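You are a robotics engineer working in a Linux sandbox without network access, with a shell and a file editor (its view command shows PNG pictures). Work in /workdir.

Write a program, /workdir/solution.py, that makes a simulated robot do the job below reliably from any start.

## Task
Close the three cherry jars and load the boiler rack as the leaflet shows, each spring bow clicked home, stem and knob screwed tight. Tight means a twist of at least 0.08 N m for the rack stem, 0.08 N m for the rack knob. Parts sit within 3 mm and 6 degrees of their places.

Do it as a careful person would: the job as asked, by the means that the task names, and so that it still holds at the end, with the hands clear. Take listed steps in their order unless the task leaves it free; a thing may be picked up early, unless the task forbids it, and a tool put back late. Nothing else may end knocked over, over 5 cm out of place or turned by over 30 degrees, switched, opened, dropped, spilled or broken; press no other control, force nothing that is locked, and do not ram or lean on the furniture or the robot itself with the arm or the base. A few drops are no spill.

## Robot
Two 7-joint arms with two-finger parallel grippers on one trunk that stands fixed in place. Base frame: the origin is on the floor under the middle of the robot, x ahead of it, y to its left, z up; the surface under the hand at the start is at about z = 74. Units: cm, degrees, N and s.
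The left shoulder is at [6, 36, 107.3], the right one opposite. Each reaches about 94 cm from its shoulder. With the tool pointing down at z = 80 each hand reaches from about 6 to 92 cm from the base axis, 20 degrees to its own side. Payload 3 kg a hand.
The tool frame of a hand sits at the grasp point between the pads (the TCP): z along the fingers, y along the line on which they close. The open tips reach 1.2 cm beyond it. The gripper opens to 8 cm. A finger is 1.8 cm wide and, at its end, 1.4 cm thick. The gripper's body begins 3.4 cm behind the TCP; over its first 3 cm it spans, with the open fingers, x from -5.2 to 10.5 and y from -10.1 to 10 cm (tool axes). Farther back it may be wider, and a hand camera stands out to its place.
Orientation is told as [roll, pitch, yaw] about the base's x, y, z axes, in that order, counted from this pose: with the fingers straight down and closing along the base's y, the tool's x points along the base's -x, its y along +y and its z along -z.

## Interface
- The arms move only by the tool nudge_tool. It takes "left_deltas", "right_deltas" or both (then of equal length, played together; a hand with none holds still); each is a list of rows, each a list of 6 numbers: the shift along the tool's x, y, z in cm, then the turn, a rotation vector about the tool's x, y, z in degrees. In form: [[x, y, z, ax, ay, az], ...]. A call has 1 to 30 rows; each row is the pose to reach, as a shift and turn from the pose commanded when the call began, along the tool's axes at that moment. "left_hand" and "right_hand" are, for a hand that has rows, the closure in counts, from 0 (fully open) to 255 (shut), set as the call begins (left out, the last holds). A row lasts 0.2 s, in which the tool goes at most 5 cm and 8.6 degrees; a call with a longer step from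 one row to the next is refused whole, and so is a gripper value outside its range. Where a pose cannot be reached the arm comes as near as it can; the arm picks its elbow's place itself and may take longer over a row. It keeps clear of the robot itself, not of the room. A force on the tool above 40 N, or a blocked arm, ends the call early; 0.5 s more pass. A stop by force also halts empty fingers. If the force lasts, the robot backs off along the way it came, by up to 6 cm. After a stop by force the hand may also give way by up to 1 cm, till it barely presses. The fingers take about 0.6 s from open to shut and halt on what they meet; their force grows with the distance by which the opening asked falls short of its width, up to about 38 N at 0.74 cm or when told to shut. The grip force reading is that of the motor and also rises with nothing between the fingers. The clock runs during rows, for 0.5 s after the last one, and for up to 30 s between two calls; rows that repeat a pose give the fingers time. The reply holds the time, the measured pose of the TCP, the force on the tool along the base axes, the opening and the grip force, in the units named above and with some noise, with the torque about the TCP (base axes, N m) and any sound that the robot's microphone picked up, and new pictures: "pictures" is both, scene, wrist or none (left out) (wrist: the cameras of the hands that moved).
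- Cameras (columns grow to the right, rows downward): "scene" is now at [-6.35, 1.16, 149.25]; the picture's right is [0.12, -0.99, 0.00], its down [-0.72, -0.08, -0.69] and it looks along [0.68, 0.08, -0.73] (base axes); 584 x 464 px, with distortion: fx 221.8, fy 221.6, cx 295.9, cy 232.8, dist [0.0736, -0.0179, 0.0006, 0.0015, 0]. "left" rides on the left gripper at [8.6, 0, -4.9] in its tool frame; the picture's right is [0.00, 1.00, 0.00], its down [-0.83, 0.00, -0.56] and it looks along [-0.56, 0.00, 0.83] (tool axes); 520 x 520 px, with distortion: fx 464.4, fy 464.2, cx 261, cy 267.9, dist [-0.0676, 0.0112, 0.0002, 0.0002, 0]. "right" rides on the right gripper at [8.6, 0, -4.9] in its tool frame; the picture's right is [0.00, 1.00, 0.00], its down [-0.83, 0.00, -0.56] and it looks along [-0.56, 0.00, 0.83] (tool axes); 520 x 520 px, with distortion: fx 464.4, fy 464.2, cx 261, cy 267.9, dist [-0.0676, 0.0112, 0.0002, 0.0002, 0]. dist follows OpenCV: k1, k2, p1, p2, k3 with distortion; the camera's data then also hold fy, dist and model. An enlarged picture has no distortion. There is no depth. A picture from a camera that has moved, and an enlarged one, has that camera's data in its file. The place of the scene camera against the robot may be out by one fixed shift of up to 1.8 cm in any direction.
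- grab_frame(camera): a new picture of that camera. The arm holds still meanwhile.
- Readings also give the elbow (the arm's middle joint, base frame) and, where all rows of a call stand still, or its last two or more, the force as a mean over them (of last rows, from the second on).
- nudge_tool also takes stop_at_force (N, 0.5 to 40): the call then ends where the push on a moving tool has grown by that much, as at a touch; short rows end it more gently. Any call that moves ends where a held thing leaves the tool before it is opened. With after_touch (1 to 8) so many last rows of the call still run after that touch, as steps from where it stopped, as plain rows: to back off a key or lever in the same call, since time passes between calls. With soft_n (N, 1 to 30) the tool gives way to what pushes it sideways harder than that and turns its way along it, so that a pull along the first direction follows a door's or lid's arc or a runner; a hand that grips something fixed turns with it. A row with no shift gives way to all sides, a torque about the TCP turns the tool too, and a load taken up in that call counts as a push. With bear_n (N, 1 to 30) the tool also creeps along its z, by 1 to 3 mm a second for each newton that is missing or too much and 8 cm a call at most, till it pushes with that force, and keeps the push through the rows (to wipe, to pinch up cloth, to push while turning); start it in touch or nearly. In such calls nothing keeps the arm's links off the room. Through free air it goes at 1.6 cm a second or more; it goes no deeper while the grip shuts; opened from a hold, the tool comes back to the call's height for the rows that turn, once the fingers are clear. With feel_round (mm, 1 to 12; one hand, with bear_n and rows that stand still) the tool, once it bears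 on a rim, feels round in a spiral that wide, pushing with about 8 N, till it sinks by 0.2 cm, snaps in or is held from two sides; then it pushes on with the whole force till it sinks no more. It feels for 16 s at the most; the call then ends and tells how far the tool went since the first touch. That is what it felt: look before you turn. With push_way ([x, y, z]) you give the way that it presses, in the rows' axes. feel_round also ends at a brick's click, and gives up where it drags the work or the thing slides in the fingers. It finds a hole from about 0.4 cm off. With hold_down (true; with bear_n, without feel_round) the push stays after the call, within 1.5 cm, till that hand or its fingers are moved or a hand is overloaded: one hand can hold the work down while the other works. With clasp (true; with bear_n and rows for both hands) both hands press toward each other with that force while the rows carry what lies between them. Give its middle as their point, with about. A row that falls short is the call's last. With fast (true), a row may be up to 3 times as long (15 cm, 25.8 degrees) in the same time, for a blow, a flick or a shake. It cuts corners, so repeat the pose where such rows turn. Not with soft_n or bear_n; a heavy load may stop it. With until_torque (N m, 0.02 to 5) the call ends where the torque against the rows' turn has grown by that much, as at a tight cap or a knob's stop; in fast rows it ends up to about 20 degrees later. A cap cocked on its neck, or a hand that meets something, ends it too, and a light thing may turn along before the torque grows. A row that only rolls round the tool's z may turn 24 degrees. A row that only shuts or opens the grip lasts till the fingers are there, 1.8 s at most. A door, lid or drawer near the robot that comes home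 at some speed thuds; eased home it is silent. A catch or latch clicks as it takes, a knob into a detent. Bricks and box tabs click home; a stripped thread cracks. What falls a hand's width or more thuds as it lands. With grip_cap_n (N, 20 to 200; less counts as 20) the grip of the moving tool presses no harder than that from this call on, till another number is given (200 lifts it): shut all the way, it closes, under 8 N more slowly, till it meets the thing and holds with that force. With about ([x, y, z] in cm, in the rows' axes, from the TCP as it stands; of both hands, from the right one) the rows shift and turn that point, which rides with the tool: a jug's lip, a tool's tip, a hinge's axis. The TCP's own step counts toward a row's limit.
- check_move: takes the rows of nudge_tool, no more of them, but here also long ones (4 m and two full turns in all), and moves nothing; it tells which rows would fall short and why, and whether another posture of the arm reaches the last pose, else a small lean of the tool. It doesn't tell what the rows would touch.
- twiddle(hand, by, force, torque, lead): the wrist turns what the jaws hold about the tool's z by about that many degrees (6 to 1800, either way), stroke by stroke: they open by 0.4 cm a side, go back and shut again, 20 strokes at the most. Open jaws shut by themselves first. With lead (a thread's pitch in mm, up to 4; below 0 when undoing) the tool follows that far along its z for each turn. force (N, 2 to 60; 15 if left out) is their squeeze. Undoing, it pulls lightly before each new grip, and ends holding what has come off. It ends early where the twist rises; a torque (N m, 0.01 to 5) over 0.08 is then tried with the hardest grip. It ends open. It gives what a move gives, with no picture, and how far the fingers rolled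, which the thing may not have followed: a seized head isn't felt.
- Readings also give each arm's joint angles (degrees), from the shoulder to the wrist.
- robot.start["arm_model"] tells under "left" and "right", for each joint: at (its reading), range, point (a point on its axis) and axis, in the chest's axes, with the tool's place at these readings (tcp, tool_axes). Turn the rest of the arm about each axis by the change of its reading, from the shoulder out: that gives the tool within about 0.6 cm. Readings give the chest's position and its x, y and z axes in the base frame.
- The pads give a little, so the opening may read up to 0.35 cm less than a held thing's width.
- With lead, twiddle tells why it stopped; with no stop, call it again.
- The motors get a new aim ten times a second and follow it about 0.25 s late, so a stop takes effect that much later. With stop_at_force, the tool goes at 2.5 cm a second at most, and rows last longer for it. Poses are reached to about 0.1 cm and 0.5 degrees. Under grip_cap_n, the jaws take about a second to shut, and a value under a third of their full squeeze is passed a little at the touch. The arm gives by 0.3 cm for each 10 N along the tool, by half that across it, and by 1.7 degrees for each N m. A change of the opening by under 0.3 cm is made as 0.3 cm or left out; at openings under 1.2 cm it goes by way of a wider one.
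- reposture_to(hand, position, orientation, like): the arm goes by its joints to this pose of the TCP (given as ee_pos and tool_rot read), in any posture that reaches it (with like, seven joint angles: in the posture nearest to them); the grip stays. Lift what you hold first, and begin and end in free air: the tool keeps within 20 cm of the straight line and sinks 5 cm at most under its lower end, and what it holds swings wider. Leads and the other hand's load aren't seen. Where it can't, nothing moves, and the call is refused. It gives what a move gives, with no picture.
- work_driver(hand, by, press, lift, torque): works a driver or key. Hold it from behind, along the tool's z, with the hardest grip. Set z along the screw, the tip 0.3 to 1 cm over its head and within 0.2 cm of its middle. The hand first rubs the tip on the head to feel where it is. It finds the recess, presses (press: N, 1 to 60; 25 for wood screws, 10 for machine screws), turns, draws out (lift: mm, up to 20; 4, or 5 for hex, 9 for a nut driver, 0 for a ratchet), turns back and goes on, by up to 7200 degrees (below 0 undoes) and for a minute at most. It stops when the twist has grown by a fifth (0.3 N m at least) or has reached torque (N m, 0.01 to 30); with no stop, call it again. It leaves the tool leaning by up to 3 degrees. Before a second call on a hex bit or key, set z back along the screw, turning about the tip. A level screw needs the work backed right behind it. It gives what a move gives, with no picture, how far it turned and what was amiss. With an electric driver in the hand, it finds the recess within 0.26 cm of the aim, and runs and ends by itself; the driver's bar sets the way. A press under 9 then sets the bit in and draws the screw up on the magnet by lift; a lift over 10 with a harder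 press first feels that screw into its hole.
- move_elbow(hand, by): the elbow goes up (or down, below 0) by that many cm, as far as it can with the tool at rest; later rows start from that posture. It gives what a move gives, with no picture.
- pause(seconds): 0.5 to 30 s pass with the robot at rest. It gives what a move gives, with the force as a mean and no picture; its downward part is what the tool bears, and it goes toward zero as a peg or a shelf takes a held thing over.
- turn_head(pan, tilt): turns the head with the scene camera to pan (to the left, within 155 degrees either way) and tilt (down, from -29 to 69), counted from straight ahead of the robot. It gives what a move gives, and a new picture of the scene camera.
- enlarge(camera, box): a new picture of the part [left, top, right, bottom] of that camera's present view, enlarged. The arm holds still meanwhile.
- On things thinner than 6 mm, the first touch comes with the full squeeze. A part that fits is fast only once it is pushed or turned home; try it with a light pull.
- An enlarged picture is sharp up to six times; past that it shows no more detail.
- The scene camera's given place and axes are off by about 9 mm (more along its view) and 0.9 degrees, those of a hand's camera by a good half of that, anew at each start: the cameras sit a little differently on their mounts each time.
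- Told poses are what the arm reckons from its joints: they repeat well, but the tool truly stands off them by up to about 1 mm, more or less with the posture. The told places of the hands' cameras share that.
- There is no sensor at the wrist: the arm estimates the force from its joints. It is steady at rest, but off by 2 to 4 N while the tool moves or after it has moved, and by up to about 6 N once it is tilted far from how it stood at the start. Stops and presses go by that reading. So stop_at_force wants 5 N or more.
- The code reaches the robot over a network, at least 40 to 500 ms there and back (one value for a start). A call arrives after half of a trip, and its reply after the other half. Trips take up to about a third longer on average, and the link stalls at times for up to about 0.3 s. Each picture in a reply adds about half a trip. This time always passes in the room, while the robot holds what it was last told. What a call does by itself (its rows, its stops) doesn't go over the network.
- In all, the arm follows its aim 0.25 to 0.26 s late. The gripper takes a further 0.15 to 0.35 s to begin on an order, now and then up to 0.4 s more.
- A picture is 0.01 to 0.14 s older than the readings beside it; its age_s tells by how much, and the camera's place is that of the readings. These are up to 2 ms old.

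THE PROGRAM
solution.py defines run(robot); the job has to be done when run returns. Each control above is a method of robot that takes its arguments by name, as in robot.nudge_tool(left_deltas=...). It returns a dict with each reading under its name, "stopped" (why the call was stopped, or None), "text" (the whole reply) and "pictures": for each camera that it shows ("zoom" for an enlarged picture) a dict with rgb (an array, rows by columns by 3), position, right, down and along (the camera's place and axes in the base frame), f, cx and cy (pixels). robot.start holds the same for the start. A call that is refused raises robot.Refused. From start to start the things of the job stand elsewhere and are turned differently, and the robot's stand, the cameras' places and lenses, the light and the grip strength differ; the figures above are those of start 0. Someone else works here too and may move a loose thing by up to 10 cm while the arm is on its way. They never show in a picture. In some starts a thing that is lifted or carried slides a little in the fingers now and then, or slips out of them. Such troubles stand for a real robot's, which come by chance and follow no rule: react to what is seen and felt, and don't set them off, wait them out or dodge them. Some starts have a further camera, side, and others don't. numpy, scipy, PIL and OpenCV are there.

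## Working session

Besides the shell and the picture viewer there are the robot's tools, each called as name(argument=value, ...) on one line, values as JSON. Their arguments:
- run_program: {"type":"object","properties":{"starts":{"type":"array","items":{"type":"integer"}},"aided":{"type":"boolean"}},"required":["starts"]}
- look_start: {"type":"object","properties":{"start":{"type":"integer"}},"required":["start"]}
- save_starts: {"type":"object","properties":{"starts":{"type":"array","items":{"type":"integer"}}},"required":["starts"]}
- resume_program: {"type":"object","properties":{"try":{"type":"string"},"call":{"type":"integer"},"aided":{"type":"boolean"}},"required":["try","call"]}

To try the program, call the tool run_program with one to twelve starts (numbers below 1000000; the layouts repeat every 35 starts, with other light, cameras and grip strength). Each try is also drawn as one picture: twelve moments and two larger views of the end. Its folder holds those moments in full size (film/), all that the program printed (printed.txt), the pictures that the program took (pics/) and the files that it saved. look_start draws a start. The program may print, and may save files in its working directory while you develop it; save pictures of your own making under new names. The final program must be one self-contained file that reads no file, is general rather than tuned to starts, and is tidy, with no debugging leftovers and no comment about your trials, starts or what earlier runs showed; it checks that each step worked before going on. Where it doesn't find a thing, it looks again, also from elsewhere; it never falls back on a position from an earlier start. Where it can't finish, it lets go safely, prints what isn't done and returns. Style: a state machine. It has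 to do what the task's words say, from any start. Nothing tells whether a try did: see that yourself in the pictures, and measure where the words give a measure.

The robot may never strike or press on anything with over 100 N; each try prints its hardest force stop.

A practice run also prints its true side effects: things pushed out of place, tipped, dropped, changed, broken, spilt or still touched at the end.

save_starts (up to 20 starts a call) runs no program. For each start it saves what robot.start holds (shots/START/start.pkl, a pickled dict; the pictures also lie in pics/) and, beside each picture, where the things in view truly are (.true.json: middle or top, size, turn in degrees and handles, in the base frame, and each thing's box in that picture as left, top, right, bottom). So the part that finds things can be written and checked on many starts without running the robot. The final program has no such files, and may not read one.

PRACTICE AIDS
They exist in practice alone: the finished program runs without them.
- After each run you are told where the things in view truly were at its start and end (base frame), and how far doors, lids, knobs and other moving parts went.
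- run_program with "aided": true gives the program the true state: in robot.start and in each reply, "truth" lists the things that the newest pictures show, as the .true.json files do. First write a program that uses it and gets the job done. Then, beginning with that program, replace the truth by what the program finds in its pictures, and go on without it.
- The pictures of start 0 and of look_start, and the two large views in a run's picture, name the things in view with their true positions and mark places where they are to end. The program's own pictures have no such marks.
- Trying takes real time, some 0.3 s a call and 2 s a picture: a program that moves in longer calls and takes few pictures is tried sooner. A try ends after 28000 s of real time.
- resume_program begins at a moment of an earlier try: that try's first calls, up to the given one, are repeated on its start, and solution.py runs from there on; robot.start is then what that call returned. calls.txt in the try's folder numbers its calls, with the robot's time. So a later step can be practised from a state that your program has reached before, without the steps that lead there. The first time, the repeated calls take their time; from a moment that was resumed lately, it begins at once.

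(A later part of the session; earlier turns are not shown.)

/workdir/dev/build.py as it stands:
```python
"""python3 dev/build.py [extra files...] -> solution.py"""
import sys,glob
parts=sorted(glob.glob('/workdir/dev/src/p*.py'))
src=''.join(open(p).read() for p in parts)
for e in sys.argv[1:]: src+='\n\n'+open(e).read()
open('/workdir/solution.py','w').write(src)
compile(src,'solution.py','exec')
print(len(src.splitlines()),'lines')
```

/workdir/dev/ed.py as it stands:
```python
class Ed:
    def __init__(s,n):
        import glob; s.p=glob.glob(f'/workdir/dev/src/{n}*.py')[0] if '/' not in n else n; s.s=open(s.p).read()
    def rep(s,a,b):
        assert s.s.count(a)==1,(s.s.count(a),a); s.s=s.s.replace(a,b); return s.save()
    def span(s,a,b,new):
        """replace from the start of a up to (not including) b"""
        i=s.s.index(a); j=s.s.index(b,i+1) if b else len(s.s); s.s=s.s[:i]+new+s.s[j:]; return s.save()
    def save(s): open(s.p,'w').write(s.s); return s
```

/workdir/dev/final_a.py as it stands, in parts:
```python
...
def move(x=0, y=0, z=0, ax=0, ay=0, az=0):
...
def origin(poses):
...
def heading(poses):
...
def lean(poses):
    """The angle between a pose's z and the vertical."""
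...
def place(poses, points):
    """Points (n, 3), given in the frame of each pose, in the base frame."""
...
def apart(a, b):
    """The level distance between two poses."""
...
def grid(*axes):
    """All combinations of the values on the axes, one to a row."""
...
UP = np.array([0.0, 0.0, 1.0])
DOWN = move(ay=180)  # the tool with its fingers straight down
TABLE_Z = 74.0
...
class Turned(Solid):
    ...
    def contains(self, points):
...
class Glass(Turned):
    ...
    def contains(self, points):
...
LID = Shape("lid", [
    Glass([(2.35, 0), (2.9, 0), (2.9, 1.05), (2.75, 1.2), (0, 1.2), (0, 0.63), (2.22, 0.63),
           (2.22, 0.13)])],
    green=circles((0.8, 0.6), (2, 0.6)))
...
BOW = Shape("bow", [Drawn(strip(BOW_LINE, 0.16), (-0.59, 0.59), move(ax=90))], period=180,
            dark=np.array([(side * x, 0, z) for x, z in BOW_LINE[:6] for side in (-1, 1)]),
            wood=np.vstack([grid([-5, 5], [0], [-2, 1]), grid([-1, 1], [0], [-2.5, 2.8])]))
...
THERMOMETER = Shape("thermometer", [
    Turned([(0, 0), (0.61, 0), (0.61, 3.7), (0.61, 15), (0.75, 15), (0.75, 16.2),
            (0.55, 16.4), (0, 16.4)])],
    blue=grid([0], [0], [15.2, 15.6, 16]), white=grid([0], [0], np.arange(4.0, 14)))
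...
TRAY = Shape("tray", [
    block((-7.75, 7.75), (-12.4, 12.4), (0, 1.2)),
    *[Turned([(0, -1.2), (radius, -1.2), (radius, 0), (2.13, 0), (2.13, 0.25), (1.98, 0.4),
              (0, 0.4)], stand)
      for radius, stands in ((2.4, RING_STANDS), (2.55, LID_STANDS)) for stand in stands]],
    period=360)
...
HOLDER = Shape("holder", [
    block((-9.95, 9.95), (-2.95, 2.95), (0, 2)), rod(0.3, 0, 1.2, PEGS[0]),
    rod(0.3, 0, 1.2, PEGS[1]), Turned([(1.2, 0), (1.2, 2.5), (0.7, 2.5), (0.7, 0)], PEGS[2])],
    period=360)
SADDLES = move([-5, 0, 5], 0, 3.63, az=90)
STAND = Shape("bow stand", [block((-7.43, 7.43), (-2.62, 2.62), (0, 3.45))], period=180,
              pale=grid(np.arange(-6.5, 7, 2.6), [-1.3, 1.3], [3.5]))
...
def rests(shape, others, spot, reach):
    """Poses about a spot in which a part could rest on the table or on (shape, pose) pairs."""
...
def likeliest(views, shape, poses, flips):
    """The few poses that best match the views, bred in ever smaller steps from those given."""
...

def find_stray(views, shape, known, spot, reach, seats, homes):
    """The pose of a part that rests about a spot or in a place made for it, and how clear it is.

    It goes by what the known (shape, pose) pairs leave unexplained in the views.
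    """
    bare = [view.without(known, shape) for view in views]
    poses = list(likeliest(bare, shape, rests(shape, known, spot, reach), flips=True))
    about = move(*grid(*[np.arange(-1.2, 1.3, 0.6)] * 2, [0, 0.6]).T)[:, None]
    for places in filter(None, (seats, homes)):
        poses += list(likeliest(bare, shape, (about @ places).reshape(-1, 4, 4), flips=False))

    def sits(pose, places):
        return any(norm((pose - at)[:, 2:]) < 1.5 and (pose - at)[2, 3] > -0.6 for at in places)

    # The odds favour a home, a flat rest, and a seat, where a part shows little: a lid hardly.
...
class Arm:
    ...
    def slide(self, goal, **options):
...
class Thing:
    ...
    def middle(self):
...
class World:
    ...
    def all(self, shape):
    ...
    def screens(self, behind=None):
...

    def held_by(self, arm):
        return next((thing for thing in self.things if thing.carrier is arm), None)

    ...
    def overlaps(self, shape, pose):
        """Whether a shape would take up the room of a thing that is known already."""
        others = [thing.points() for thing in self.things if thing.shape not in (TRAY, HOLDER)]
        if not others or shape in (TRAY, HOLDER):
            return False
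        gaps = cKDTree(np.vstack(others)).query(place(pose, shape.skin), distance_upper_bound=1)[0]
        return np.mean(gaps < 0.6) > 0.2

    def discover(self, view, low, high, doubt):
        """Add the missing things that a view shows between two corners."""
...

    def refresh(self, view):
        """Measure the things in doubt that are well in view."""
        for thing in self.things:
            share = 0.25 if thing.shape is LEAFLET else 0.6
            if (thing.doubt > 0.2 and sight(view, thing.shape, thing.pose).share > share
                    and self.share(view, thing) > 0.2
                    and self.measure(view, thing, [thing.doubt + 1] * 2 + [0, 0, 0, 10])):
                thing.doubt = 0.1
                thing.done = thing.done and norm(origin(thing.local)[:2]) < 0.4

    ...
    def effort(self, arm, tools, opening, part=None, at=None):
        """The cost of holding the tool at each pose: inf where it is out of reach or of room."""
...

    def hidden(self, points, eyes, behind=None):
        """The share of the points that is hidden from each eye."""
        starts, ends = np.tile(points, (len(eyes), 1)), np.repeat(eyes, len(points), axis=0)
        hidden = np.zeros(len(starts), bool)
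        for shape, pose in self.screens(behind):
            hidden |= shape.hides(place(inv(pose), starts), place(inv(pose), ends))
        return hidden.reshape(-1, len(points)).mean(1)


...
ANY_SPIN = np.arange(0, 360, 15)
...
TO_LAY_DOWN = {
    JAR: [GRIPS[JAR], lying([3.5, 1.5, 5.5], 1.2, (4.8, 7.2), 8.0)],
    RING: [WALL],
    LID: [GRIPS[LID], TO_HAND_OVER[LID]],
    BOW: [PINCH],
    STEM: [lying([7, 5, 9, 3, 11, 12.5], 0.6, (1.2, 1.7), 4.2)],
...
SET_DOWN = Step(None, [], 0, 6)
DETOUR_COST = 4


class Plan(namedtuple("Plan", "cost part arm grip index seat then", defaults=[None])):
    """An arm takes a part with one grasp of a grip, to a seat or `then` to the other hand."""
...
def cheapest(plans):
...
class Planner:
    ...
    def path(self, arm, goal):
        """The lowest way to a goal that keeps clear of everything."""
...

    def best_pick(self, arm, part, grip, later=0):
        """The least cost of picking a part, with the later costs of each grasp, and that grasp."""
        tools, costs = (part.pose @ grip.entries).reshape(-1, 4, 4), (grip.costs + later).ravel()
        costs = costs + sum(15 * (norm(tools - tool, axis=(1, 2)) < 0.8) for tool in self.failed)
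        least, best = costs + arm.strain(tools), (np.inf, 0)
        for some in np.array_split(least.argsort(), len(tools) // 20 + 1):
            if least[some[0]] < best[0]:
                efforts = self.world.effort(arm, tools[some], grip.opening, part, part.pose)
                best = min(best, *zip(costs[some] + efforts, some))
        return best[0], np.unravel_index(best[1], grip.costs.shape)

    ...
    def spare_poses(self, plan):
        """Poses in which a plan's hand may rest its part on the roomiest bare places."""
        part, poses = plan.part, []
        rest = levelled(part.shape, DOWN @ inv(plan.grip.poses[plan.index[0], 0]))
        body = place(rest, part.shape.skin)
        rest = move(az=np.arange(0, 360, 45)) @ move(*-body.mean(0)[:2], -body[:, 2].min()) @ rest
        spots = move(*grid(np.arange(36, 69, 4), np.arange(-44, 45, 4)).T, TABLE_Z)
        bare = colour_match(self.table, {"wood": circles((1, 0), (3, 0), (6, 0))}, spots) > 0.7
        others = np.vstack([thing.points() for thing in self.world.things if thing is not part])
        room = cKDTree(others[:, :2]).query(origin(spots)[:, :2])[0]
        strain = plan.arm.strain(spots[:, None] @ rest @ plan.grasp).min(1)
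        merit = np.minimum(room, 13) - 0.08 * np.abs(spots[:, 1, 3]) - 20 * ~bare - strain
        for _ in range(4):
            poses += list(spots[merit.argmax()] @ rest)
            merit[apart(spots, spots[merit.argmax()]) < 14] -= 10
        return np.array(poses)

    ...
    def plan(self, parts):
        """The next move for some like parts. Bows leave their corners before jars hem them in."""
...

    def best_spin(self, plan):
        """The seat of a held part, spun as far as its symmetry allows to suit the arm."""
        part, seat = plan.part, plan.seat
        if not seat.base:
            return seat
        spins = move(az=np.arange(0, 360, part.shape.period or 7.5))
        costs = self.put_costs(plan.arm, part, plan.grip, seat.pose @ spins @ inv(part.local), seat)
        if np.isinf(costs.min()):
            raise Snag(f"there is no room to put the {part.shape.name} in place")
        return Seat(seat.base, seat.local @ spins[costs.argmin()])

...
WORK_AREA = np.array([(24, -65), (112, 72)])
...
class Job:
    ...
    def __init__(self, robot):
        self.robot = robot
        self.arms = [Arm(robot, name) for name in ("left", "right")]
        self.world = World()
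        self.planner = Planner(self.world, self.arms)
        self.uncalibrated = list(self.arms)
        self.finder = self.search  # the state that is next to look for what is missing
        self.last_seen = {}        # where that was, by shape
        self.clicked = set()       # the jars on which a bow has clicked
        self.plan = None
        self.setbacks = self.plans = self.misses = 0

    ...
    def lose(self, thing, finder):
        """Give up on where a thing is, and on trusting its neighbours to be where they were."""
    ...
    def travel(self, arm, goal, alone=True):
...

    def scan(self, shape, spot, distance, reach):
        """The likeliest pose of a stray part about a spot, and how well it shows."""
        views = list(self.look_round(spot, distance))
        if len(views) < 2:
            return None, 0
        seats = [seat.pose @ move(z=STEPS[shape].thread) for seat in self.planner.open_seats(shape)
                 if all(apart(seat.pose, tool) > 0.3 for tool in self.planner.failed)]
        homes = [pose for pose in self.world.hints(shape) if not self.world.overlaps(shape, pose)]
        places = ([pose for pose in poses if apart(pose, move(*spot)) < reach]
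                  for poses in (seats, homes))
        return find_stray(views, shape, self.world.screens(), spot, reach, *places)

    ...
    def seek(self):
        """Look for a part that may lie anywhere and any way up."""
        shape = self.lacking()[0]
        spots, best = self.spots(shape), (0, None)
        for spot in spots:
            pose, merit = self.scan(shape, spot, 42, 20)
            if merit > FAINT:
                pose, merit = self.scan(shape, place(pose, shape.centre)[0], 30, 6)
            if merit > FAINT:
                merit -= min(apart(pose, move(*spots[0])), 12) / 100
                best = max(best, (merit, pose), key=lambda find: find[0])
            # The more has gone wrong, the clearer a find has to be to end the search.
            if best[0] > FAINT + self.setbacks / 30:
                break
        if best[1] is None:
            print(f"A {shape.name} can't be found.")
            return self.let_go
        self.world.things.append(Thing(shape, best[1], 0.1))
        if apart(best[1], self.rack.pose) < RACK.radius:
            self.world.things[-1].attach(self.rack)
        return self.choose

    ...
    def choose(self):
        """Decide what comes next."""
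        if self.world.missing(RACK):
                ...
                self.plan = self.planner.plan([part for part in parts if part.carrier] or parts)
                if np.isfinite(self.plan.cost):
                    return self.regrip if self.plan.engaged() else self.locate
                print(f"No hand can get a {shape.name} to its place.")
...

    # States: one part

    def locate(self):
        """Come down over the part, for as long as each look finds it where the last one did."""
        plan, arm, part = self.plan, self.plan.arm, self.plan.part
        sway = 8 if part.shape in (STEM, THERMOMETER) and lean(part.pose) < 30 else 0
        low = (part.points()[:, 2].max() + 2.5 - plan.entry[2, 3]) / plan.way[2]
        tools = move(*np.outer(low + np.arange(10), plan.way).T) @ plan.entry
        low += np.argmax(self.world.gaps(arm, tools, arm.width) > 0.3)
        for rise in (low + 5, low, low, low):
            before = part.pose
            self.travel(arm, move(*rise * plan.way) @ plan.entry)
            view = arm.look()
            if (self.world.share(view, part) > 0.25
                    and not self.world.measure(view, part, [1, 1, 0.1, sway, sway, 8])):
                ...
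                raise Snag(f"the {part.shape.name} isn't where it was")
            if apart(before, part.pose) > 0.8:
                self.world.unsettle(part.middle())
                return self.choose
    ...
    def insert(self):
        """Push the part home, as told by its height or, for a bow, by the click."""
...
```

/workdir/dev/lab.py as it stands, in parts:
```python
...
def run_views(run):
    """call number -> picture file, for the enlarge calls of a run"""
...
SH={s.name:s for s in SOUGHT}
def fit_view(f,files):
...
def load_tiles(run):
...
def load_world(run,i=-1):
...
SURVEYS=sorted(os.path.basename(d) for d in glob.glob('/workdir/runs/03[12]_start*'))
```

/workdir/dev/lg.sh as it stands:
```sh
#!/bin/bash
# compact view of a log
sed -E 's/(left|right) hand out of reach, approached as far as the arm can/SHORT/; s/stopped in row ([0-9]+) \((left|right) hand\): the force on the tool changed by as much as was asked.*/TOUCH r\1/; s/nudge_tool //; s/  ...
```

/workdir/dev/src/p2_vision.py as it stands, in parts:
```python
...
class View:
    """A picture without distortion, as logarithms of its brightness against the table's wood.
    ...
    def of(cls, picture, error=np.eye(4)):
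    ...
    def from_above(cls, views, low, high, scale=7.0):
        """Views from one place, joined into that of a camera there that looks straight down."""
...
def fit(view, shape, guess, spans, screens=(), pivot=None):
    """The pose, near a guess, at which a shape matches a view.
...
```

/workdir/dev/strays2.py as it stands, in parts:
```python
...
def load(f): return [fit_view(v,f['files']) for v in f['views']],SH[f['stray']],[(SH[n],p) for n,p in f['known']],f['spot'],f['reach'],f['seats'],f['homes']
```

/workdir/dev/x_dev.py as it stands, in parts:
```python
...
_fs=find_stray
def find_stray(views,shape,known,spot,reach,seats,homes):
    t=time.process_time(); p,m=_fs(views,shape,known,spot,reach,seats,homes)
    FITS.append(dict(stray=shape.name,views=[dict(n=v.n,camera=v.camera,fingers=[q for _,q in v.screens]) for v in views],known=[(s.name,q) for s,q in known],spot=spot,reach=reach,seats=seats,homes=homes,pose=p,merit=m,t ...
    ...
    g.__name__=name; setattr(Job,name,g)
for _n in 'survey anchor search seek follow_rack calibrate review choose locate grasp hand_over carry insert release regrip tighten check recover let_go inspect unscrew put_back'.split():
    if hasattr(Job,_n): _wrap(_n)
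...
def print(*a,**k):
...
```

View /tmp/m.png

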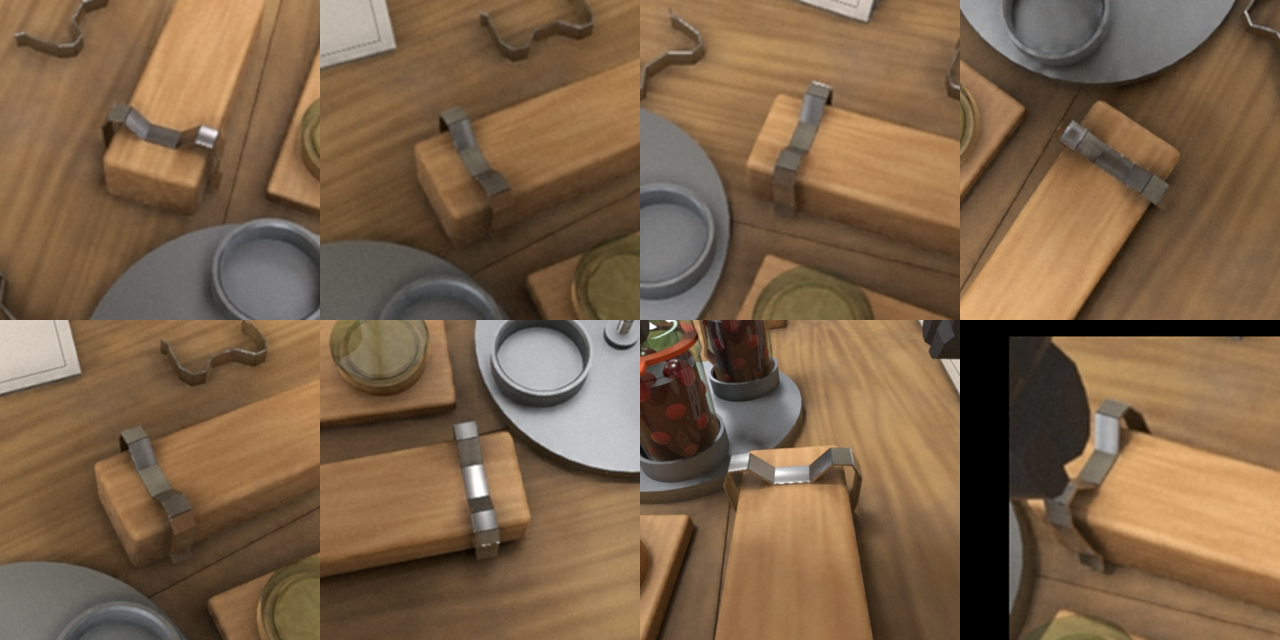

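```bash
cd /workdir; dev/lg.sh runs/039_start22/log.txt | grep -n "!!" | head; dev/lg.sh runs/039_start22/log.txt | grep -v -E "choose$" | awk '/!! insert: the ring/{f=1} {a[NR]=$0} END{for(i=1;i<=NR;i++) if(a[i]~/!! insert: the ring/){for(k=i-16;k<i+16;k++) print a[k]}}'; echo ......; dev/lg.sh runs/039_start22/log.txt | grep -v -E "choose$|review$| (tray|rack|jar|ring) ok" | awk '/!! carry/{f=1} f{print; n++} n>62{exit}'
```

```text
173:!! insert: the ring didn't go home
250:!! carry: stopped in row 4 (right hand): the held thing left the tool; the commanded pose is now the measured one
283:!! insert: the lid didn't go home
296:!! insert: the lid didn't go home
370:!! grasp: stopped in row 8 (left hand): the held thing left the tool; the commanded pose is now the measured one
494:!! The jars are closed, the rack is loaded.
[232] t=637.2 check
 [] rack ok sup=.74/.74 sh=.21 mv[-.01 .01 -0.] 
 [] ring ok sup=.83/.83 sh=1.00 mv[.01 0. -.05] 
 PLAN ring at [50. -31.68 76.4] right cost=5.3 tilt=10 roll=138 i=0 
[234] t=638.5 locate
 [] ring ok sup=.82/.82 sh=.69 mv[-0. -.03 -.04] 
 [] ring ok sup=.85/.85 sh=.90 mv[-0. -0. .02] 
[242] t=661.9 grasp
[247] t=671.9 carry
 [] held ring ok sup=.81/.81 sh=.93 mv[.06 .06 .09] 
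 [] rack ok sup=.75/.75 sh=.06 mv[.11 .04 -0.] 
 [] jar ok sup=.65/.65 sh=.57 mv[-.01 .01 -0.] 
 [] held ring ok sup=.83/.83 sh=.94 mv[-0. -0. 0.] 
 [] rack ok sup=.66/.66 sh=.07 mv[-0. .02 0.] 
 [] jar ok sup=.57/.57 sh=.72 mv[0. .01 0.] 
[253] t=685.0 insert
!! insert: the ring didn't go home
[255] t=688.6 recover
[256] t=690.9 carry
 [] held ring ok sup=.83/.82 sh=.91 mv[-.06 -.03 -.12] 
 [] rack ok sup=.74/.74 sh=.06 mv[-.02 -.02 0.] 
 [] jar ok sup=.65/.66 sh=.54 mv[-.07 -.02 0.] 
 [] held ring ok sup=.83/.83 sh=.91 mv[-0. 0. -.01] 
 [] rack ok sup=.64/.65 sh=.07 mv[.02 .02 0.] 
 [] jar ok sup=.56/.56 sh=.78 mv[-0. .01 0.] 
[262] t=701.0 insert
[263] t=703.4 release
[265] t=706.7 check
 [] rack FAIL sup=.75/.75W sh=.03 mv[.02 -.02 0.] 
 [] ring ok sup=.83/.83 sh=.86 mv[.01 .01 -.02] 
 PLAN ring at [51.39 -40.08 76.4] right cost=5.0 tilt=10 roll=145 i=0 
[267] t=707.9 locate
......
!! carry: stopped in row 4 (right hand): the held thing left the tool; the commanded pose is now the measured one
[339] t=873.2 recover
 [] bow stand ok sup=.72 sh=.91 mv[-.15 -.03 -0.] 
 [] lid ok sup=.78 sh=1.00 mv[-.02 -.02 -0.] 
[345] t=883.1 seek
 [] STRAY lid spot=[64. -25.] r=20 m=.86 at=[64.52 -20.66 73.94] up=1.00 (16s)
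 [355] elbow right off [4.51 -10.56 3.59] roll -19 -> [.85 -1.98 .44] -3 moved [.04 .02 0. .1 0. -0.]
 [] STRAY lid spot=[65. -21.] r=6 m=.81 at=[64.53 -20.69 74.99] up=-1.00 (9s)
 PLAN lid at [64.53 -20.69 74.99] right cost=2.7 tilt=0 roll=-30 i=12 handover
[360] t=936.9 locate
 [] lid ok sup=.58/.58 sh=1.00 mv[-.01 -.01 .01] 
 [] lid ok sup=.55/.55 sh=1.00 mv[.04 0. 0.] 
[365] t=958.4 grasp
[370] t=968.4 hand_over
 [] held lid ok sup=.44/.44 sh=.95 mv[-.01 -.02 .02] 
 [] held lid ok sup=.45/.45 sh=.95 mv[-.01 .04 -.06] 
[383] t=1001.8 carry
 [] held lid ok sup=.45/.46 sh=.90 mv[.02 .03 .02] 
 [] held lid ok sup=.46/.44 sh=.90 mv[-.01 0. -0.] 
[392] t=1025.4 insert
 [393] left p=[74.62, -4.96, 84.87] F=[-.3, -.7, -1.9] w=5.63 TOUCH r8
 [394] left p=[74.59, -4.96, 84.87] F=[-.9, 1.2, -1.6] w=5.63 TOUCH r5
!! insert: the lid didn't go home
[394] t=1029.1 recover
[395] t=1031.4 carry
 [] held lid ok sup=.46/.46 sh=.90 mv[0. 0. 0.] 
 [] held lid ok sup=.42/.42 sh=.91 mv[0. 0. .02] 
[401] t=1040.8 insert
 [402] left p=[74.63, -5.02, 84.9] F=[-.3, -.3, -1.0] w=5.63 TOUCH r8
 [403] left p=[74.63, -5.02, 84.89] F=[-.7, -1.0, -.3] w=5.63 TOUCH r4
!! insert: the lid didn't go home
[403] t=1044.5 recover
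[404] t=1046.8 carry
 [] held lid ok sup=.49/.53 sh=.91 mv[-0. -0. -.02] 
 [] held lid ok sup=.51/.51 sh=.92 mv[-.01 -.01 -0.] 
[410] t=1060.6 insert
 [411] left p=[68.05, 43.94, 75.49] F=[.9, -.3, -1.9] w=5.63 TOUCH r6
[411] t=1062.5 release
 [414] elbow left off [-.93 12.08 3.12] roll 28 -> [-.52 3.62 .51] 10 moved [.02 -.04 .04 -.19 -.1 .2]
 [] lid ok sup=.82 sh=1.00 mv[.04 -.01 0.] 
 [] lid ok sup=.78 sh=1.00 mv[-.02 .01 -0.] 
 [] thermometer ok sup=.82 sh=.89 mv[-.04 -0. 0.] 
[419] t=1080.6 seek
 [] STRAY lid spot=[68. 44.] r=20 m=.50 at=[68.02 44.04 75.18] up=-1.00 (6s)
 [] STRAY lid spot=[68. 44.] r=6 m=.65 at=[68.03 44.03 75.19] up=-1.00 (5s)
 PLAN lid at [68.03 44.03 75.19] left cost=.7 tilt=0 roll=-124 i=18 handover
[434] t=1123.9 locate
 [] lid ok sup=.86/.86 sh=1.00 mv[-0. -.02 .02] 
 [] lid ok sup=.79/.79 sh=1.00 mv[.05 -.02 .02] 
[440] t=1143.1 grasp
[445] t=1152.5 hand_over
 [] held lid ok sup=.68/.70 sh=.95 mv[-.03 .01 .09] 
 [] held lid ok sup=.63/.63 sh=.95 mv[0. .01 .02] 
[460] t=1190.2 carry
 [461] elbow left off [-.7 -21.13 9.71] roll -5 -> [.77 -6.42 1.73] -2 moved [.03 -.03 .01 -0. 0. -0.]
 [] held lid ok sup=.77/.77 sh=.88 mv[0. 0. .01] 
 [] held lid ok sup=.72/.72 sh=.87 mv[0. 0. -0.] 
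[469] t=1215.5 insert
[470] t=1218.4 release
[472] t=1222.1 check
 [] lid ok sup=.61/.65 sh=1.00 mv[-.01 -.03 .01] 
 PLAN bow at [35.56 24.26 74.47] right cost=.5 tilt=0 roll=31 i=0 handover
[474] t=1223.3 locate
```

```bash
cd /workdir; dev/lg.sh runs/039_start24/log.txt | grep -v -E "choose$" | awk '{a[NR]=$0} END{for(i=1;i<=NR;i++) if(a[i]~/!! grasp/){for(k=i-8;k<i+24;k++) print a[k]}}'; for s in 20 21 22 24 212 222 229; do echo $s $(grep -c " search$" runs/039_start$s/log.txt) $(grep "missing" runs/039_start$s/log.txt | tr -d '\n') $(grep cpu runs/039_start$s/log.txt); done
```

```text
 [] jar ok sup=.45 sh=.72 mv[-.56 -.16 -0.] 
[55] t=160.7 review
 [] jar ok sup=.60 sh=1.00 mv[-.34 -.24 -0.] 
 PLAN bow at [83.3 19.81 74.6] left cost=10.5 tilt=13 roll=106 i=25 DETOUR
[57] t=164.3 locate
 [] bow ok sup=.69/.69 sh=1.00 mv[.11 .03 -.01] 
 [] bow ok sup=.68/.68 sh=1.00 mv[.01 0. -.02] 
[61] t=188.2 grasp
!! grasp: the fingers ran into something short of the bow
[64] t=195.0 recover
[66] t=199.3 review
 [] bow ok sup=.67 sh=1.00 mv[-.02 .04 -0.] 
[69] t=205.0 review
 [] thermometer ok sup=.72 sh=.51 mv[-.07 .03 0.] 
 [] knob ok sup=.71 sh=1.00 mv[-.06 -.05 -0.] 
 [] holder ok sup=.75 sh=.77 mv[-.01 -.05 -0.] 
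 [] stem ok sup=.60 sh=1.00 mv[-.05 -.05 0.] 
[71] t=208.2 review
 [] jar ok sup=.47 sh=1.00 mv[-.13 -.13 -0.] 
[73] t=211.9 seek
 [] STRAY bow spot=[83. 20.] r=20 m=.73 at=[83.4 19.78 74.33] up=.00 (21s)
 [] STRAY bow spot=[83. 20.] r=6 m=.70 at=[83.37 19.84 74.6] up=.00 (9s)
 PLAN bow at [82.68 1.48 74.6] right cost=8.5 tilt=24 roll=89 i=45 DETOUR
[89] t=275.9 locate
 [91] elbow right off [11.38 9.69 3.28] roll 22 -> [4.47 3.18 .48] 8 moved [-.02 .03 .02 -0. -.1 .4]
 [] bow ok sup=.72/.72 sh=1.00 mv[.11 .06 -.01] 
 [] bow ok sup=.70/.70 sh=1.00 mv[.05 .03 .01] 
[97] t=314.0 grasp
[102] t=324.8 carry
 [] held bow ok sup=.62/.58 sh=.79 mv[-.06 .02 .03] 
 [] held bow ok sup=.61/.58 sh=.79 mv[0. -.01 .03] 
[108] t=337.3 insert
20 1 missing [] missing [] cpu 341.350519472
21 2 missing ['jar'] missing [] missing [] cpu 220.120384766
22 0 missing [] cpu 422.601660356
24 0 missing [] cpu 420.966016301
212 0 missing [] cpu 428.674496926
222 1 missing ['jar', 'bow'] missing ['bow'] cpu 347.504852826
229 1 missing ['jar', 'bow'] missing [] cpu 328.278315704
```

```bash
cd /workdir; cat > /tmp/s.py <<'E'
import sys; sys.path.insert(0,'/workdir/dev')
from lab import *
out=[]
for r in SURVEYS:
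    lay=int(r.split('start')[1])%35
    t=View.from_above([View.of(p) for p in load_tiles(r)],WORK_AREA[0]-[4,10],WORK_AREA[1]+[38,13]); W,_=load_world(r,0)
    if not W.all(STAND): print(r,'no stand'); continue
    st=W.all(STAND)[0]; p=fit(t,STAND,st.pose,[5,5,0,0,0,8]).pose
    print(r,[round(fit(t,BOW,p@s,[2,2,0,0,0,12],[(STAND,p)]).support,2) for s in SADDLES],[round(fit(t,BOW,p@s,[.8,.8,0,0,0,8],[(STAND,p)]).support,2) for s in SADDLES],flush=True)
r='039_start23'; t=View.from_above([View.of(p) for p in load_tiles(r)],WORK_AREA[0]-[4,10],WORK_AREA[1]+[38,13]); W=World(); W.discover(t,*WORK_AREA,doubt=5); p=W.all(STAND)[0].pose
print(r,[round(fit(t,BOW,p@s,[2,2,0,0,0,12],[(STAND,p)]).support,2) for s in SADDLES])
E
cat > /tmp/s2.py <<'E'
import sys; sys.path.insert(0,'/workdir/dev')
from lab import *
for d in sorted(glob.glob('/workdir/runs/03[5678]_*')):
    r=os.path.basename(d); F=pickle.load(open(d+'/fits.pkl','rb')); files=run_views(r); o=[]
    for f in [f for f in F if f.get('shape')=='bow stand' and f['ok']][:2]:
        v=fit_view(f,files); S=[(SH[n],p) for n,p in f['screens']]+[(STAND,f['pose'])]
        T=[t for t in f['truth'] if t['name']=='spring bow' and 76<t['centre'][2]<77.5]
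        for s in SADDLES:
            g=fit(v,BOW,f['pose']@s,[2,2,0,0,0,12],S); o.append('%.2f%s'%(g.support,'*'*any(norm(origin(f['pose']@s)[:2]-t['centre'][:2])<1.5 for t in T)))
    print(r,' '.join(o),flush=True)
E
python3 /tmp/s.py > /tmp/a0 2>&1 & python3 /tmp/s2.py > /tmp/a1 2>&1; wait; sed 's/np.float64//g' /tmp/a0; cat /tmp/a1
```

```text
031_start35 [(0.36), (0.17), (0.28)] [(0.11), (0.1), (0.18)]
031_start36 [(0.34), (0.2), (0.28)] [(0.19), (0.16), (0.11)]
031_start37 [(0.22), (0.15), (0.25)] [(0.13), (0.11), (0.09)]
031_start38 [(0.35), (0.17), (0.25)] [(0.13), (0.12), (0.2)]
031_start39 [(0.31), (0.22), (0.32)] [(0.21), (0.2), (0.15)]
031_start40 [(0.24), (0.2), (0.4)] [(0.21), (0.17), (0.17)]
031_start41 [(0.24), (0.1), (0.42)] [(0.13), (0.08), (0.22)]
031_start42 [(0.29), (0.19), (0.27)] [(0.12), (0.13), (0.23)]
031_start43 [(0.26), (0.26), (0.25)] [(0.12), (0.12), (0.18)]
031_start44 [(0.29), (0.14), (0.26)] [(0.14), (0.13), (0.21)]
032_start45 [(0.36), (0.23), (0.26)] [(0.14), (0.14), (0.11)]
032_start46 [(0.3), (0.26), (0.32)] [(0.15), (0.15), (0.18)]
032_start47 [(0.26), (0.16), (0.75)] [(0.14), (0.14), (0.74)]
032_start48 [(0.23), (0.11), (0.3)] [(0.17), (0.1), (0.09)]
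032_start49 [(0.31), (0.2), (0.31)] [(0.17), (0.19), (0.3)]
032_start50 [(0.25), (0.1), (0.27)] [(0.13), (0.11), (0.14)]
032_start51 [(0.31), (0.18), (0.32)] [(0.24), (0.2), (0.13)]
032_start52 [(0.29), (0.17), (0.24)] [(0.2), (0.15), (0.19)]
032_start53 [(0.27), (0.2), (0.26)] [(0.13), (0.22), (0.12)]
032_start54 [(0.36), (0.2), (0.23)] [(0.11), (0.11), (0.21)]
039_start23 [(0.72), (0.17), (0.22)]
035_start140 0.27 0.16 0.21
035_start143 0.24 0.15 0.26 0.13 0.13 0.42
035_start146 0.15 0.13 0.32 0.22 0.09 0.23
035_start149 0.26 0.07 0.26
035_start152 0.71* 0.16 0.27 0.70* 0.23 0.31
035_start155 0.00 0.08 0.20 0.20 0.08 0.26
036_start141 0.25 0.25 0.41
036_start142 0.00 0.17 0.30
036_start147 0.00 0.14 0.32 0.17 0.18 0.29
036_start148 0.22 0.16 0.26 0.28 0.25 0.34
036_start150 0.24 0.20 0.00 0.19 0.26 0.33
036_start153 0.00 0.26 0.26
036_start74 0.35 0.15 0.24 0.28 0.14 0.22
036_start89 0.21 0.15 0.29
037_start141 0.22 0.17 0.41 0.31 0.16 0.28
037_start150 0.23 0.20 0.00
037_start154 0.00 0.12 0.33
037_start156 0.00 0.18 0.30
037_start157 0.26 0.31 0.00
037_start158 0.21 0.16 0.27
037_start178 0.26 0.17 0.23
037_start5 0.32 0.22 0.28
038_start176 0.35 0.14 0.29
038_start177 0.00 0.16 0.24
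038_start179 0.24 0.15 0.34 0.27 0.23 0.40
038_start182 0.28 0.14 0.31
038_start183 0.26 0.17 0.22 0.26 0.20 0.22
038_start188 0.00 0.27 0.33 0.42 0.17 0.19
038_start189 0.27 0.09 0.15 0.24 0.10 0.27
038_start192 0.00 0.30 0.25 0.00 0.28 0.29
```

```bash
cd /workdir; cat > /tmp/s3.py <<'E'
import sys; sys.path.insert(0,'/workdir/dev')
from lab import *
FLIP=move(z=1.2,ax=180)
for d in sorted(glob.glob('/workdir/runs/03[5678]_*'))[int(sys.argv[1])::2]:
    r=os.path.basename(d); F=pickle.load(open(d+'/fits.pkl','rb')); files=run_views(r); o=[]
    for f in [f for f in F if f.get('shape')=='lid' and f['state']=='locate' and f['ok']]:
        T=[t for t in f['truth'] if t['name']=='glass lid']
        if not T: continue
        t=min(T,key=lambda t:norm(place(f['pose'],[0,0,.6])[0]-t['centre']))
        home=abs(t['centre'][2]-77)<.1 and t['tilt']<2
        if home and f['n']%4: continue
        v=fit_view(f,files); S=[(SH[n],p) for n,p in f['screens']]
        a,b=(fit(v,LID,p,[.3,.3,.2,3,3,0],S).support for p in (f['pose'],f['pose']@FLIP))
        o.append('%s%.2f/%.2f(t%d,%s)'%('h' if home else '',a,b,t['tilt'],'u' if f['pose'][2,2]>0 else 'f'))
    print(r,' '.join(o),flush=True)
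E
python3 /tmp/s3.py 0 > /tmp/b0 2>&1 & python3 /tmp/s3.py 1 > /tmp/b1 2>&1; wait; cat /tmp/b0 /tmp/b1
```

```text
035_start140 h0.55/0.58(t0,u) h0.57/0.56(t0,u) h0.57/0.59(t0,u) 0.75/0.63(t0,u) 0.67/0.52(t0,u)
035_start146 h0.66/0.67(t0,u) h0.65/0.62(t0,u)
035_start152 h0.60/0.55(t0,u) h0.66/0.62(t0,u) h0.57/0.59(t0,u)
036_start141 
036_start147 h0.63/0.64(t0,u) h0.52/0.49(t0,u) 0.61/0.53(t20,u) 0.56/0.44(t20,u)
036_start150 h0.66/0.61(t0,u) h0.61/0.59(t0,u) h0.61/0.72(t0,f)
036_start74 
037_start141 h0.69/0.63(t0,u) h0.67/0.57(t0,u)
037_start154 h0.73/0.69(t0,u)
037_start157 h0.63/0.63(t0,u) h0.66/0.60(t0,u)
037_start178 h0.63/0.65(t0,u) h0.62/0.63(t0,u)
038_start176 
038_start179 0.61/0.48(t0,u) 0.53/0.47(t0,u) 0.70/0.58(t23,u) 0.74/0.58(t23,u)
038_start183 h0.65/0.69(t0,u) h0.69/0.61(t0,u) 0.49/0.40(t14,u) 0.44/0.35(t14,u) h0.65/0.60(t0,u) 0.64/0.92(t37,u) 0.77/0.72(t37,u)
038_start189 h0.57/0.55(t0,u) h0.60/0.55(t0,u) 0.73/0.52(t35,u) 0.69/0.52(t35,u) 0.59/0.56(t0,u) 0.64/0.59(t0,u)
035_start143 
035_start149 0.53/0.44(t0,u) 0.44/0.37(t0,u) h0.63/0.61(t0,u) 0.64/0.65(t23,u) 0.71/0.55(t23,u)
035_start155 h0.57/0.57(t0,u) h0.67/0.61(t0,u) 0.41/0.53(t0,u)
036_start142 h0.64/0.71(t0,u)
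036_start148 h0.59/0.55(t0,u) h0.62/0.58(t0,u) h0.65/0.58(t0,u) 0.54/0.62(t32,u) 0.59/0.66(t32,u)
036_start153 h0.60/0.61(t0,u) h0.64/0.58(t0,u)
036_start89 h0.68/0.70(t0,u) h0.78/0.65(t0,u) h0.73/0.64(t0,u)
037_start150 h0.72/0.66(t0,u) h0.62/0.58(t0,u) h0.59/0.63(t0,u)
037_start156 h0.52/0.53(t0,u)
037_start158 h0.57/0.59(t0,u) h0.69/0.72(t0,u) h0.75/0.64(t0,u)
037_start5 
038_start177 h0.60/0.60(t0,u) h0.66/0.60(t0,u)
038_start182 h0.58/0.55(t0,u) h0.57/0.63(t0,u) h0.58/0.61(t0,u) 0.62/0.79(t0,f) 0.58/0.77(t0,f) 0.85/0.55(t148,f) 0.86/0.58(t148,f)
038_start188 h0.59/0.63(t0,u) h0.63/0.63(t0,u) 0.57/0.44(t50,u) 0.57/0.46(t50,u)
038_start192 h0.56/0.56(t0,u) h0.69/0.65(t0,u) h0.63/0.69(t0,u) h0.66/0.67(t0,u)
```

```bash
cd /workdir; for d in runs/03[3679]_start*; do grep -A14 "^!!.*left the tool" $d/log.txt | dev/lg.sh | grep -E "^!!|STRAY" | sed -E 's/: stopped in row ([0-9]+).*/ r\1/; s/ spot=.*at=/ /; s/ err.*//; s/\([0-9]+s\)//; s/\[[0-9]*\] STRAY//' | tr -d '\n' | sed "s#^#$(basename $d) #; s/$/\n/"; done; cat > /tmp/s3.py <<'E'
import sys; sys.path.insert(0,'/workdir/dev')
from lab import *
FLIP=move(z=1.2,ax=180)
for d in sorted(glob.glob('/workdir/runs/03[5678]_*'))[int(sys.argv[1])::2]:
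    r=os.path.basename(d); F=pickle.load(open(d+'/fits.pkl','rb')); files=run_views(r); o=[]
    for f in [f for f in F if f.get('shape')=='lid' and f['held'] and f['ok']]:
        T=[t for t in f['truth'] if t['name']=='glass lid']
        if not T: continue
        t=min(T,key=lambda t:norm(place(f['pose'],[0,0,.6])[0]-t['centre']))
        v=fit_view(f,files); S=[(SH[n],p) for n,p in f['screens']]
        a,b=(fit(v,LID,p,f['spans'],S,f['pivot']).support for p in (f['guess'],f['guess']@FLIP))
        wrong=abs(np.degrees(np.arccos(f['pose'][2,2].clip(-1,1)))-t['tilt'])>30
        o.append('%s%s%d'%('WRONG' if wrong else '','H' if f['state']=='hand_over' else '',100*(a-b)))
    print(r[-7:],' '.join(o),flush=True)
E
python3 /tmp/s3.py 0 > /tmp/b0 2>&1 & python3 /tmp/s3.py 1 > /tmp/b1 2>&1; wait; cat /tmp/b0 /tmp/b1
```

```text
033_start89 !! carry r6!! search: the right arm fell short!! Not in place: 1 x stem, 1 x knob, 1 x thermometer.
036_start147 !! carry r4  lid [73.87 -16.46 76.1] up=.98  lid [73.9 -16.47 76.18] up=.93!! grasp r5  bow [36.3 20. 74.8] up=-.42  bow [36.07 20.03 74.56] up=.00
036_start148 !! carry r5  lid [61.78 -19.97 75.5] up=.85  lid [61.78 -19.95 75.52] up=.85
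036_start150 !! grasp r5  lid [57.17 -18.05 77.33] up=-1.00  lid [57.17 -18.03 77.45] up=-1.00!! grasp r5  bow [78.93 -18.74 74.37] up=.00  bow [78.87 -18.74 74.6] up=-.00
036_start74 !! hand_over r4  bow [76.26 -26.26 74.35] up=-.00  bow [76.2 -26.21 74.55] up=-.00
039_start20 !! carry r4  stem [75.93 28.2 76.2] up=.98   stem [75.91 28.19 76.19] up=.98 
039_start212 !! grasp r5  lid [63.83 -27.29 76.4] up=1.00 !! grasp r6  bow [69.41 -8.08 74.76] up=-.00   bow [69.57 -8.14 74.58] up=-.00 !! grasp r7  thermometer [76.2 25.25 76.] up=1.00   thermometer [76.22 25.27 76.02] up=1.00 
039_start22 !! carry r4  lid [64.52 -20.66 73.94] up=1.00   lid [64.53 -20.69 74.99] up=-1.00 !! grasp r8  bow [36.16 -15.61 75.18] up=-1.00   bow [36.33 -15.58 75.21] up=-1.00 
039_start222 !! grasp r6  knob [63.59 33.17 77.57] up=-.63   knob [63.58 33.19 77.55] up=-.62 
039_start229 !! carry r9  lid [59.38 -12.07 74.86] up=.95   lid [59.39 -12.04 74.77] up=.96 
tart140 9 0 6 -2 27 21 6 0 1 -1 28 21
tart146 13 15
tart152 21 20 20 19 15 15
tart141 17 7 7 25 23 23 18 20 17 17 16 14 7 5 6 7
tart147 22 29 22 20 17 21
tart150 19 18 H-18 H-26 WRONG-18 WRONG-18 WRONG-19 WRONG-10 WRONG-20 WRONG-3 H9 H11 20 17 17 22
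start74 12 4 11 10 13 8 7
tart141 19 21 28 21 10 4
tart154 24 27 13 18 15 13
tart157 24 24 31 28 8 13
tart178 13 19 18 9 17 20
tart176 
tart179 4 7 22 21 17 14
tart183 24 26 2 -4 -1 13 14 12
tart189 18 12 6 8 17 14
tart143 
tart149 4 -2 7 5 20 17
tart155 15 9 24 22
tart142 15 12 31 23 20 22
tart148 21 21 17 10 20 27
tart153 21 16 19 24 23 24
start89 24 25 21 17 13 12
tart150 21 12 12 24 17 25
tart156 11 14 14 12 14 17
tart158 23 25 21 24 19 21
_start5 20 22 19 20 4 4
tart177 29 21 16 19 15 13
tart182 17 25 22 21 H17 H9 18 17
tart188 10 10 10 8 8 6
tart192 24 25 18 16 20 20
```

```bash
cd /workdir; rm -rf dev/src_v7; cp -r dev/src dev/src_v7; cat > /tmp/e.py <<'E'
import sys; sys.path.insert(0,'/workdir/dev')
from ed import Ed
q=Ed('p4')
q.rep('''        others = [thing.points() for thing in self.things if thing.shape not in (TRAY, HOLDER)]
        if not others or shape in (TRAY, HOLDER):
''','''        fixtures = [TRAY, HOLDER] + [STAND] * bool(shape is BOW and lean(pose) < 30)
        others = [thing.points() for thing in self.things if thing.shape not in fixtures]
        if not others or shape in fixtures:
''')
q.rep('''    def refresh(self, view):''','''    def turn_over(self, view, part):
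        """Correct a lid on the table that a close view shows the other way up, and say if so."""
        if part.shape is not LID or part.middle()[2] > TABLE_Z + 0.9:
            return False
        kept, turned = (fit(view, LID, part.pose @ turn, [0.3, 0.3, 0.2, 3, 3, 0], self.screens(part))
                        for turn in (np.eye(4), move(z=LID.high[2], ax=180)))
        if turned.support < kept.support + 0.08:
            return False
        part.pose = turned.pose
        return True

    def refresh(self, view):'''.replace('''        kept, turned = (fit(view, LID, part.pose @ turn, [0.3, 0.3, 0.2, 3, 3, 0], self.screens(part))
                        for turn in (np.eye(4), move(z=LID.high[2], ax=180)))
''','''        kept, turned = (fit(view, LID, pose, [0.3, 0.3, 0.2, 3, 3, 0], self.screens(part))
                        for pose in (part.pose, part.pose @ move(z=LID.high[2], ax=180)))
'''))
q.rep('''    def hidden(self, points, eyes''','''    def inside(self, points, but):
        """How many of the points lie inside things other than one."""
        return sum(shape.contains(place(inv(pose), points)).sum() for shape, pose in self.screens(but))

    def hidden(self, points, eyes'''.replace('''        return sum(shape.contains(place(inv(pose), points)).sum() for shape, pose in self.screens(but))''','''        return np.sum([shape.contains(place(inv(at), points)) for shape, at in self.screens(but)])'''))
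w=Ed('p2w')
w.rep('def find_stray(views, shape, known, spot, reach, seats, homes):','def find_stray(views, shape, known, spot, reach, seats, homes, hunches):')
w.rep('''    poses = list(likeliest(bare, shape, rests(shape, known, spot, reach), flips=True))''','''    poses = [*hunches, *likeliest(bare, shape, rests(shape, known, spot, reach), flips=True)]''')
p=Ed('p5')
p.rep('''DETOUR_COST = 4
''','''DETOUR_COST = 4
HEMMED_IN = 18  # the cost of a grasp that has no room
Push = namedtuple("Push", "cost arm start shift")
''')
p.rep('''        costs = costs + sum(15 * (norm(tools - tool, axis=(1, 2)) < 0.8) for tool in self.failed)
''','''        costs = costs + self.futility(tools)
''')
p.rep('''    def best_pick(''','''    def futility(self, tools):
        return sum(15 * (norm(tools - tool, axis=(1, 2)) < 0.8) for tool in self.failed)

    def best_pick(''')
p.rep('''    def best_spin(''','''    def pushes(self, part):
        """Ways to push a low part into the open with shut fingers, if no grasp has room."""
        points = part.points()
        if points[:, 2].max() > TABLE_Z + 4.4 or any(
                self.best_pick(arm, part, grip)[0] < HEMMED_IN
                for grip, arm in product(TO_LAY_DOWN[part.shape], self.arms)):
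            return
        others = cKDTree(self.world.points(but=part))
        offsets, spins = grid([0, -0.6, 0.6], np.arange(0, 360, 45)).T
        for bearing in move(az=ANY_SPIN):
            way = bearing[:3, 0]
            blocked = [self.world.inside(points + step * way, part) for step in np.arange(0, 6, 0.3)]
            if max(blocked) > blocked[0] + 3:
                continue
            rear = points[points @ way < np.min(points @ way) + 0.5].mean(0)
            starts = move(*rear[:2], TABLE_Z + 1.5) @ bearing @ move(-2.4, offsets, az=spins) @ DOWN
            strokes = move(*np.outer([0, 3.5, 7], way).T)[:, None] @ starts
            room = others.query(points + 5 * way)[0].clip(0, 4).mean()
            for arm in self.arms:
                costs = self.world.effort(arm, strokes, 0, part, part.pose).max(0)
                costs += self.futility(starts)
                if costs.min() < HEMMED_IN:
                    yield Push(costs.min() - 2 * room, arm, starts[costs.argmin()], 7 * way)

    def best_spin('''.replace('''            blocked = [self.world.inside(points + step * way, part) for step in np.arange(0, 6, 0.3)]
''','''            blocked = [self.world.inside(points + way * step / 4, part) for step in range(24)]
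'''))
p.rep('''        others = np.vstack([thing.points() for thing in self.world.things if thing is not part])
        room = cKDTree(others[:, :2]).query''','''        room = cKDTree(self.world.points(but=part)[:, :2]).query''')
q=Ed('p4')
q.rep('''    def held_by(self''','''    def points(self, but):
        return np.vstack([thing.points() for thing in self.things if thing is not but])

    def held_by(self''')
j=Ed('p6')
j.rep('def scan(self, shape, spot, distance, reach):','def scan(self, shape, spot, distance, reach, *hunches):')
j.rep('spot, reach, *places)','spot, reach, *places, hunches)')
j.rep('[0], 30, 6)','[0], 30, 6, pose)')
j.rep('''        self.plan = None
''','''        self.plan, self.pushes = None, []
''')
j.rep('''                if np.isfinite(self.plan.cost):
''','''                if self.plan.cost > HEMMED_IN:
                    self.pushes = list(self.planner.pushes(self.plan.part))
                    if self.pushes:
                        return self.push_free
                if np.isfinite(self.plan.cost):
''')
j.rep('''            if apart(before, part.pose) > 0.8:
''','''            if self.world.turn_over(view, part):
                return self.choose
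            if apart(before, part.pose) > 0.8:
''')
j.rep('''    # States: one part
''','''    # States: one part

    def push_free(self):
        """Push a part that is hemmed in out into the open, and look for it there."""
        _, arm, start, shift = cheapest(self.pushes)
        self.planner.failed.append(start)
        arm.grip(0)
        self.travel(arm, move(z=6) @ start)
        arm.slide(start, pace=0.5, stop_at_force=8)
        arm.slide(move(*shift) @ arm.aim, pace=0.5, stop_at_force=8)
        arm.slide(move(*6 * UP - shift / 10) @ arm.aim, pace=1)
        self.lose(self.plan.part, self.seek)
        return self.choose
''')
x=Ed('/workdir/dev/x_dev.py')
x.rep('def find_stray(views,shape,known,spot,reach,seats,homes):','def find_stray(views,shape,known,spot,reach,seats,homes,hunches):').rep('_fs(views,shape,known,spot,reach,seats,homes)','_fs(views,shape,known,spot,reach,seats,homes,hunches)').rep('let_go inspect','let_go push_free inspect')
E
python3 /tmp/e.py; awk 'length>100 {print FILENAME":"FNR": "length": "$0}' dev/src/p*.py; python3 dev/build.py; python3 dev/unused.py; cat > /tmp/p.py <<'E'
import sys; sys.path.insert(0,'/workdir/dev')
from lab import *
W,arms=load_world('038_start189'); P=Planner(W,arms); part=W.all(THERMOMETER)[0]; t=time.time()
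print(origin(part.pose),part.pose[:3,2],W.all(HOLDER)[0].pose[:2])
for p in sorted(P.pushes(part),key=lambda p:p.cost): print(round(p.cost,1),p.arm.name,origin(p.start),heading(p.start).round(),p.shift)
print(time.time()-t)
E
python3 /tmp/p.py
```

```text
2174 lines
unused: ['_']
undefined: []
[70.05 20.64 74.51] [0.28 0.96 0.01] [[ 0.19 -0.98 -0.   68.28]
 [ 0.98  0.19  0.   30.81]]
-4.8 left [68.66 18.61 75.5 ] 180.0 [4.95 4.95 0.  ]
-1.9 left [74.57 38.7  75.5 ] 180.0 [-0. -7.  0.]
-0.6 left [69.32 18.35 75.5 ] 150.0 [3.5  6.06 0.  ]
-0.3 left [70.04 18.28 75.5 ] 165.0 [1.81 6.76 0.  ]
1.1 left [75.25 38.6  75.5 ] 30.0 [-1.81 -6.76  0.  ]
2.3 left [74.41 38.81 75.5 ] 150.0 [ 1.81 -6.76  0.  ]
2.4 left [68.06 19.06 75.5 ] 165.0 [6.06 3.5  0.  ]
15.263538360595703
```

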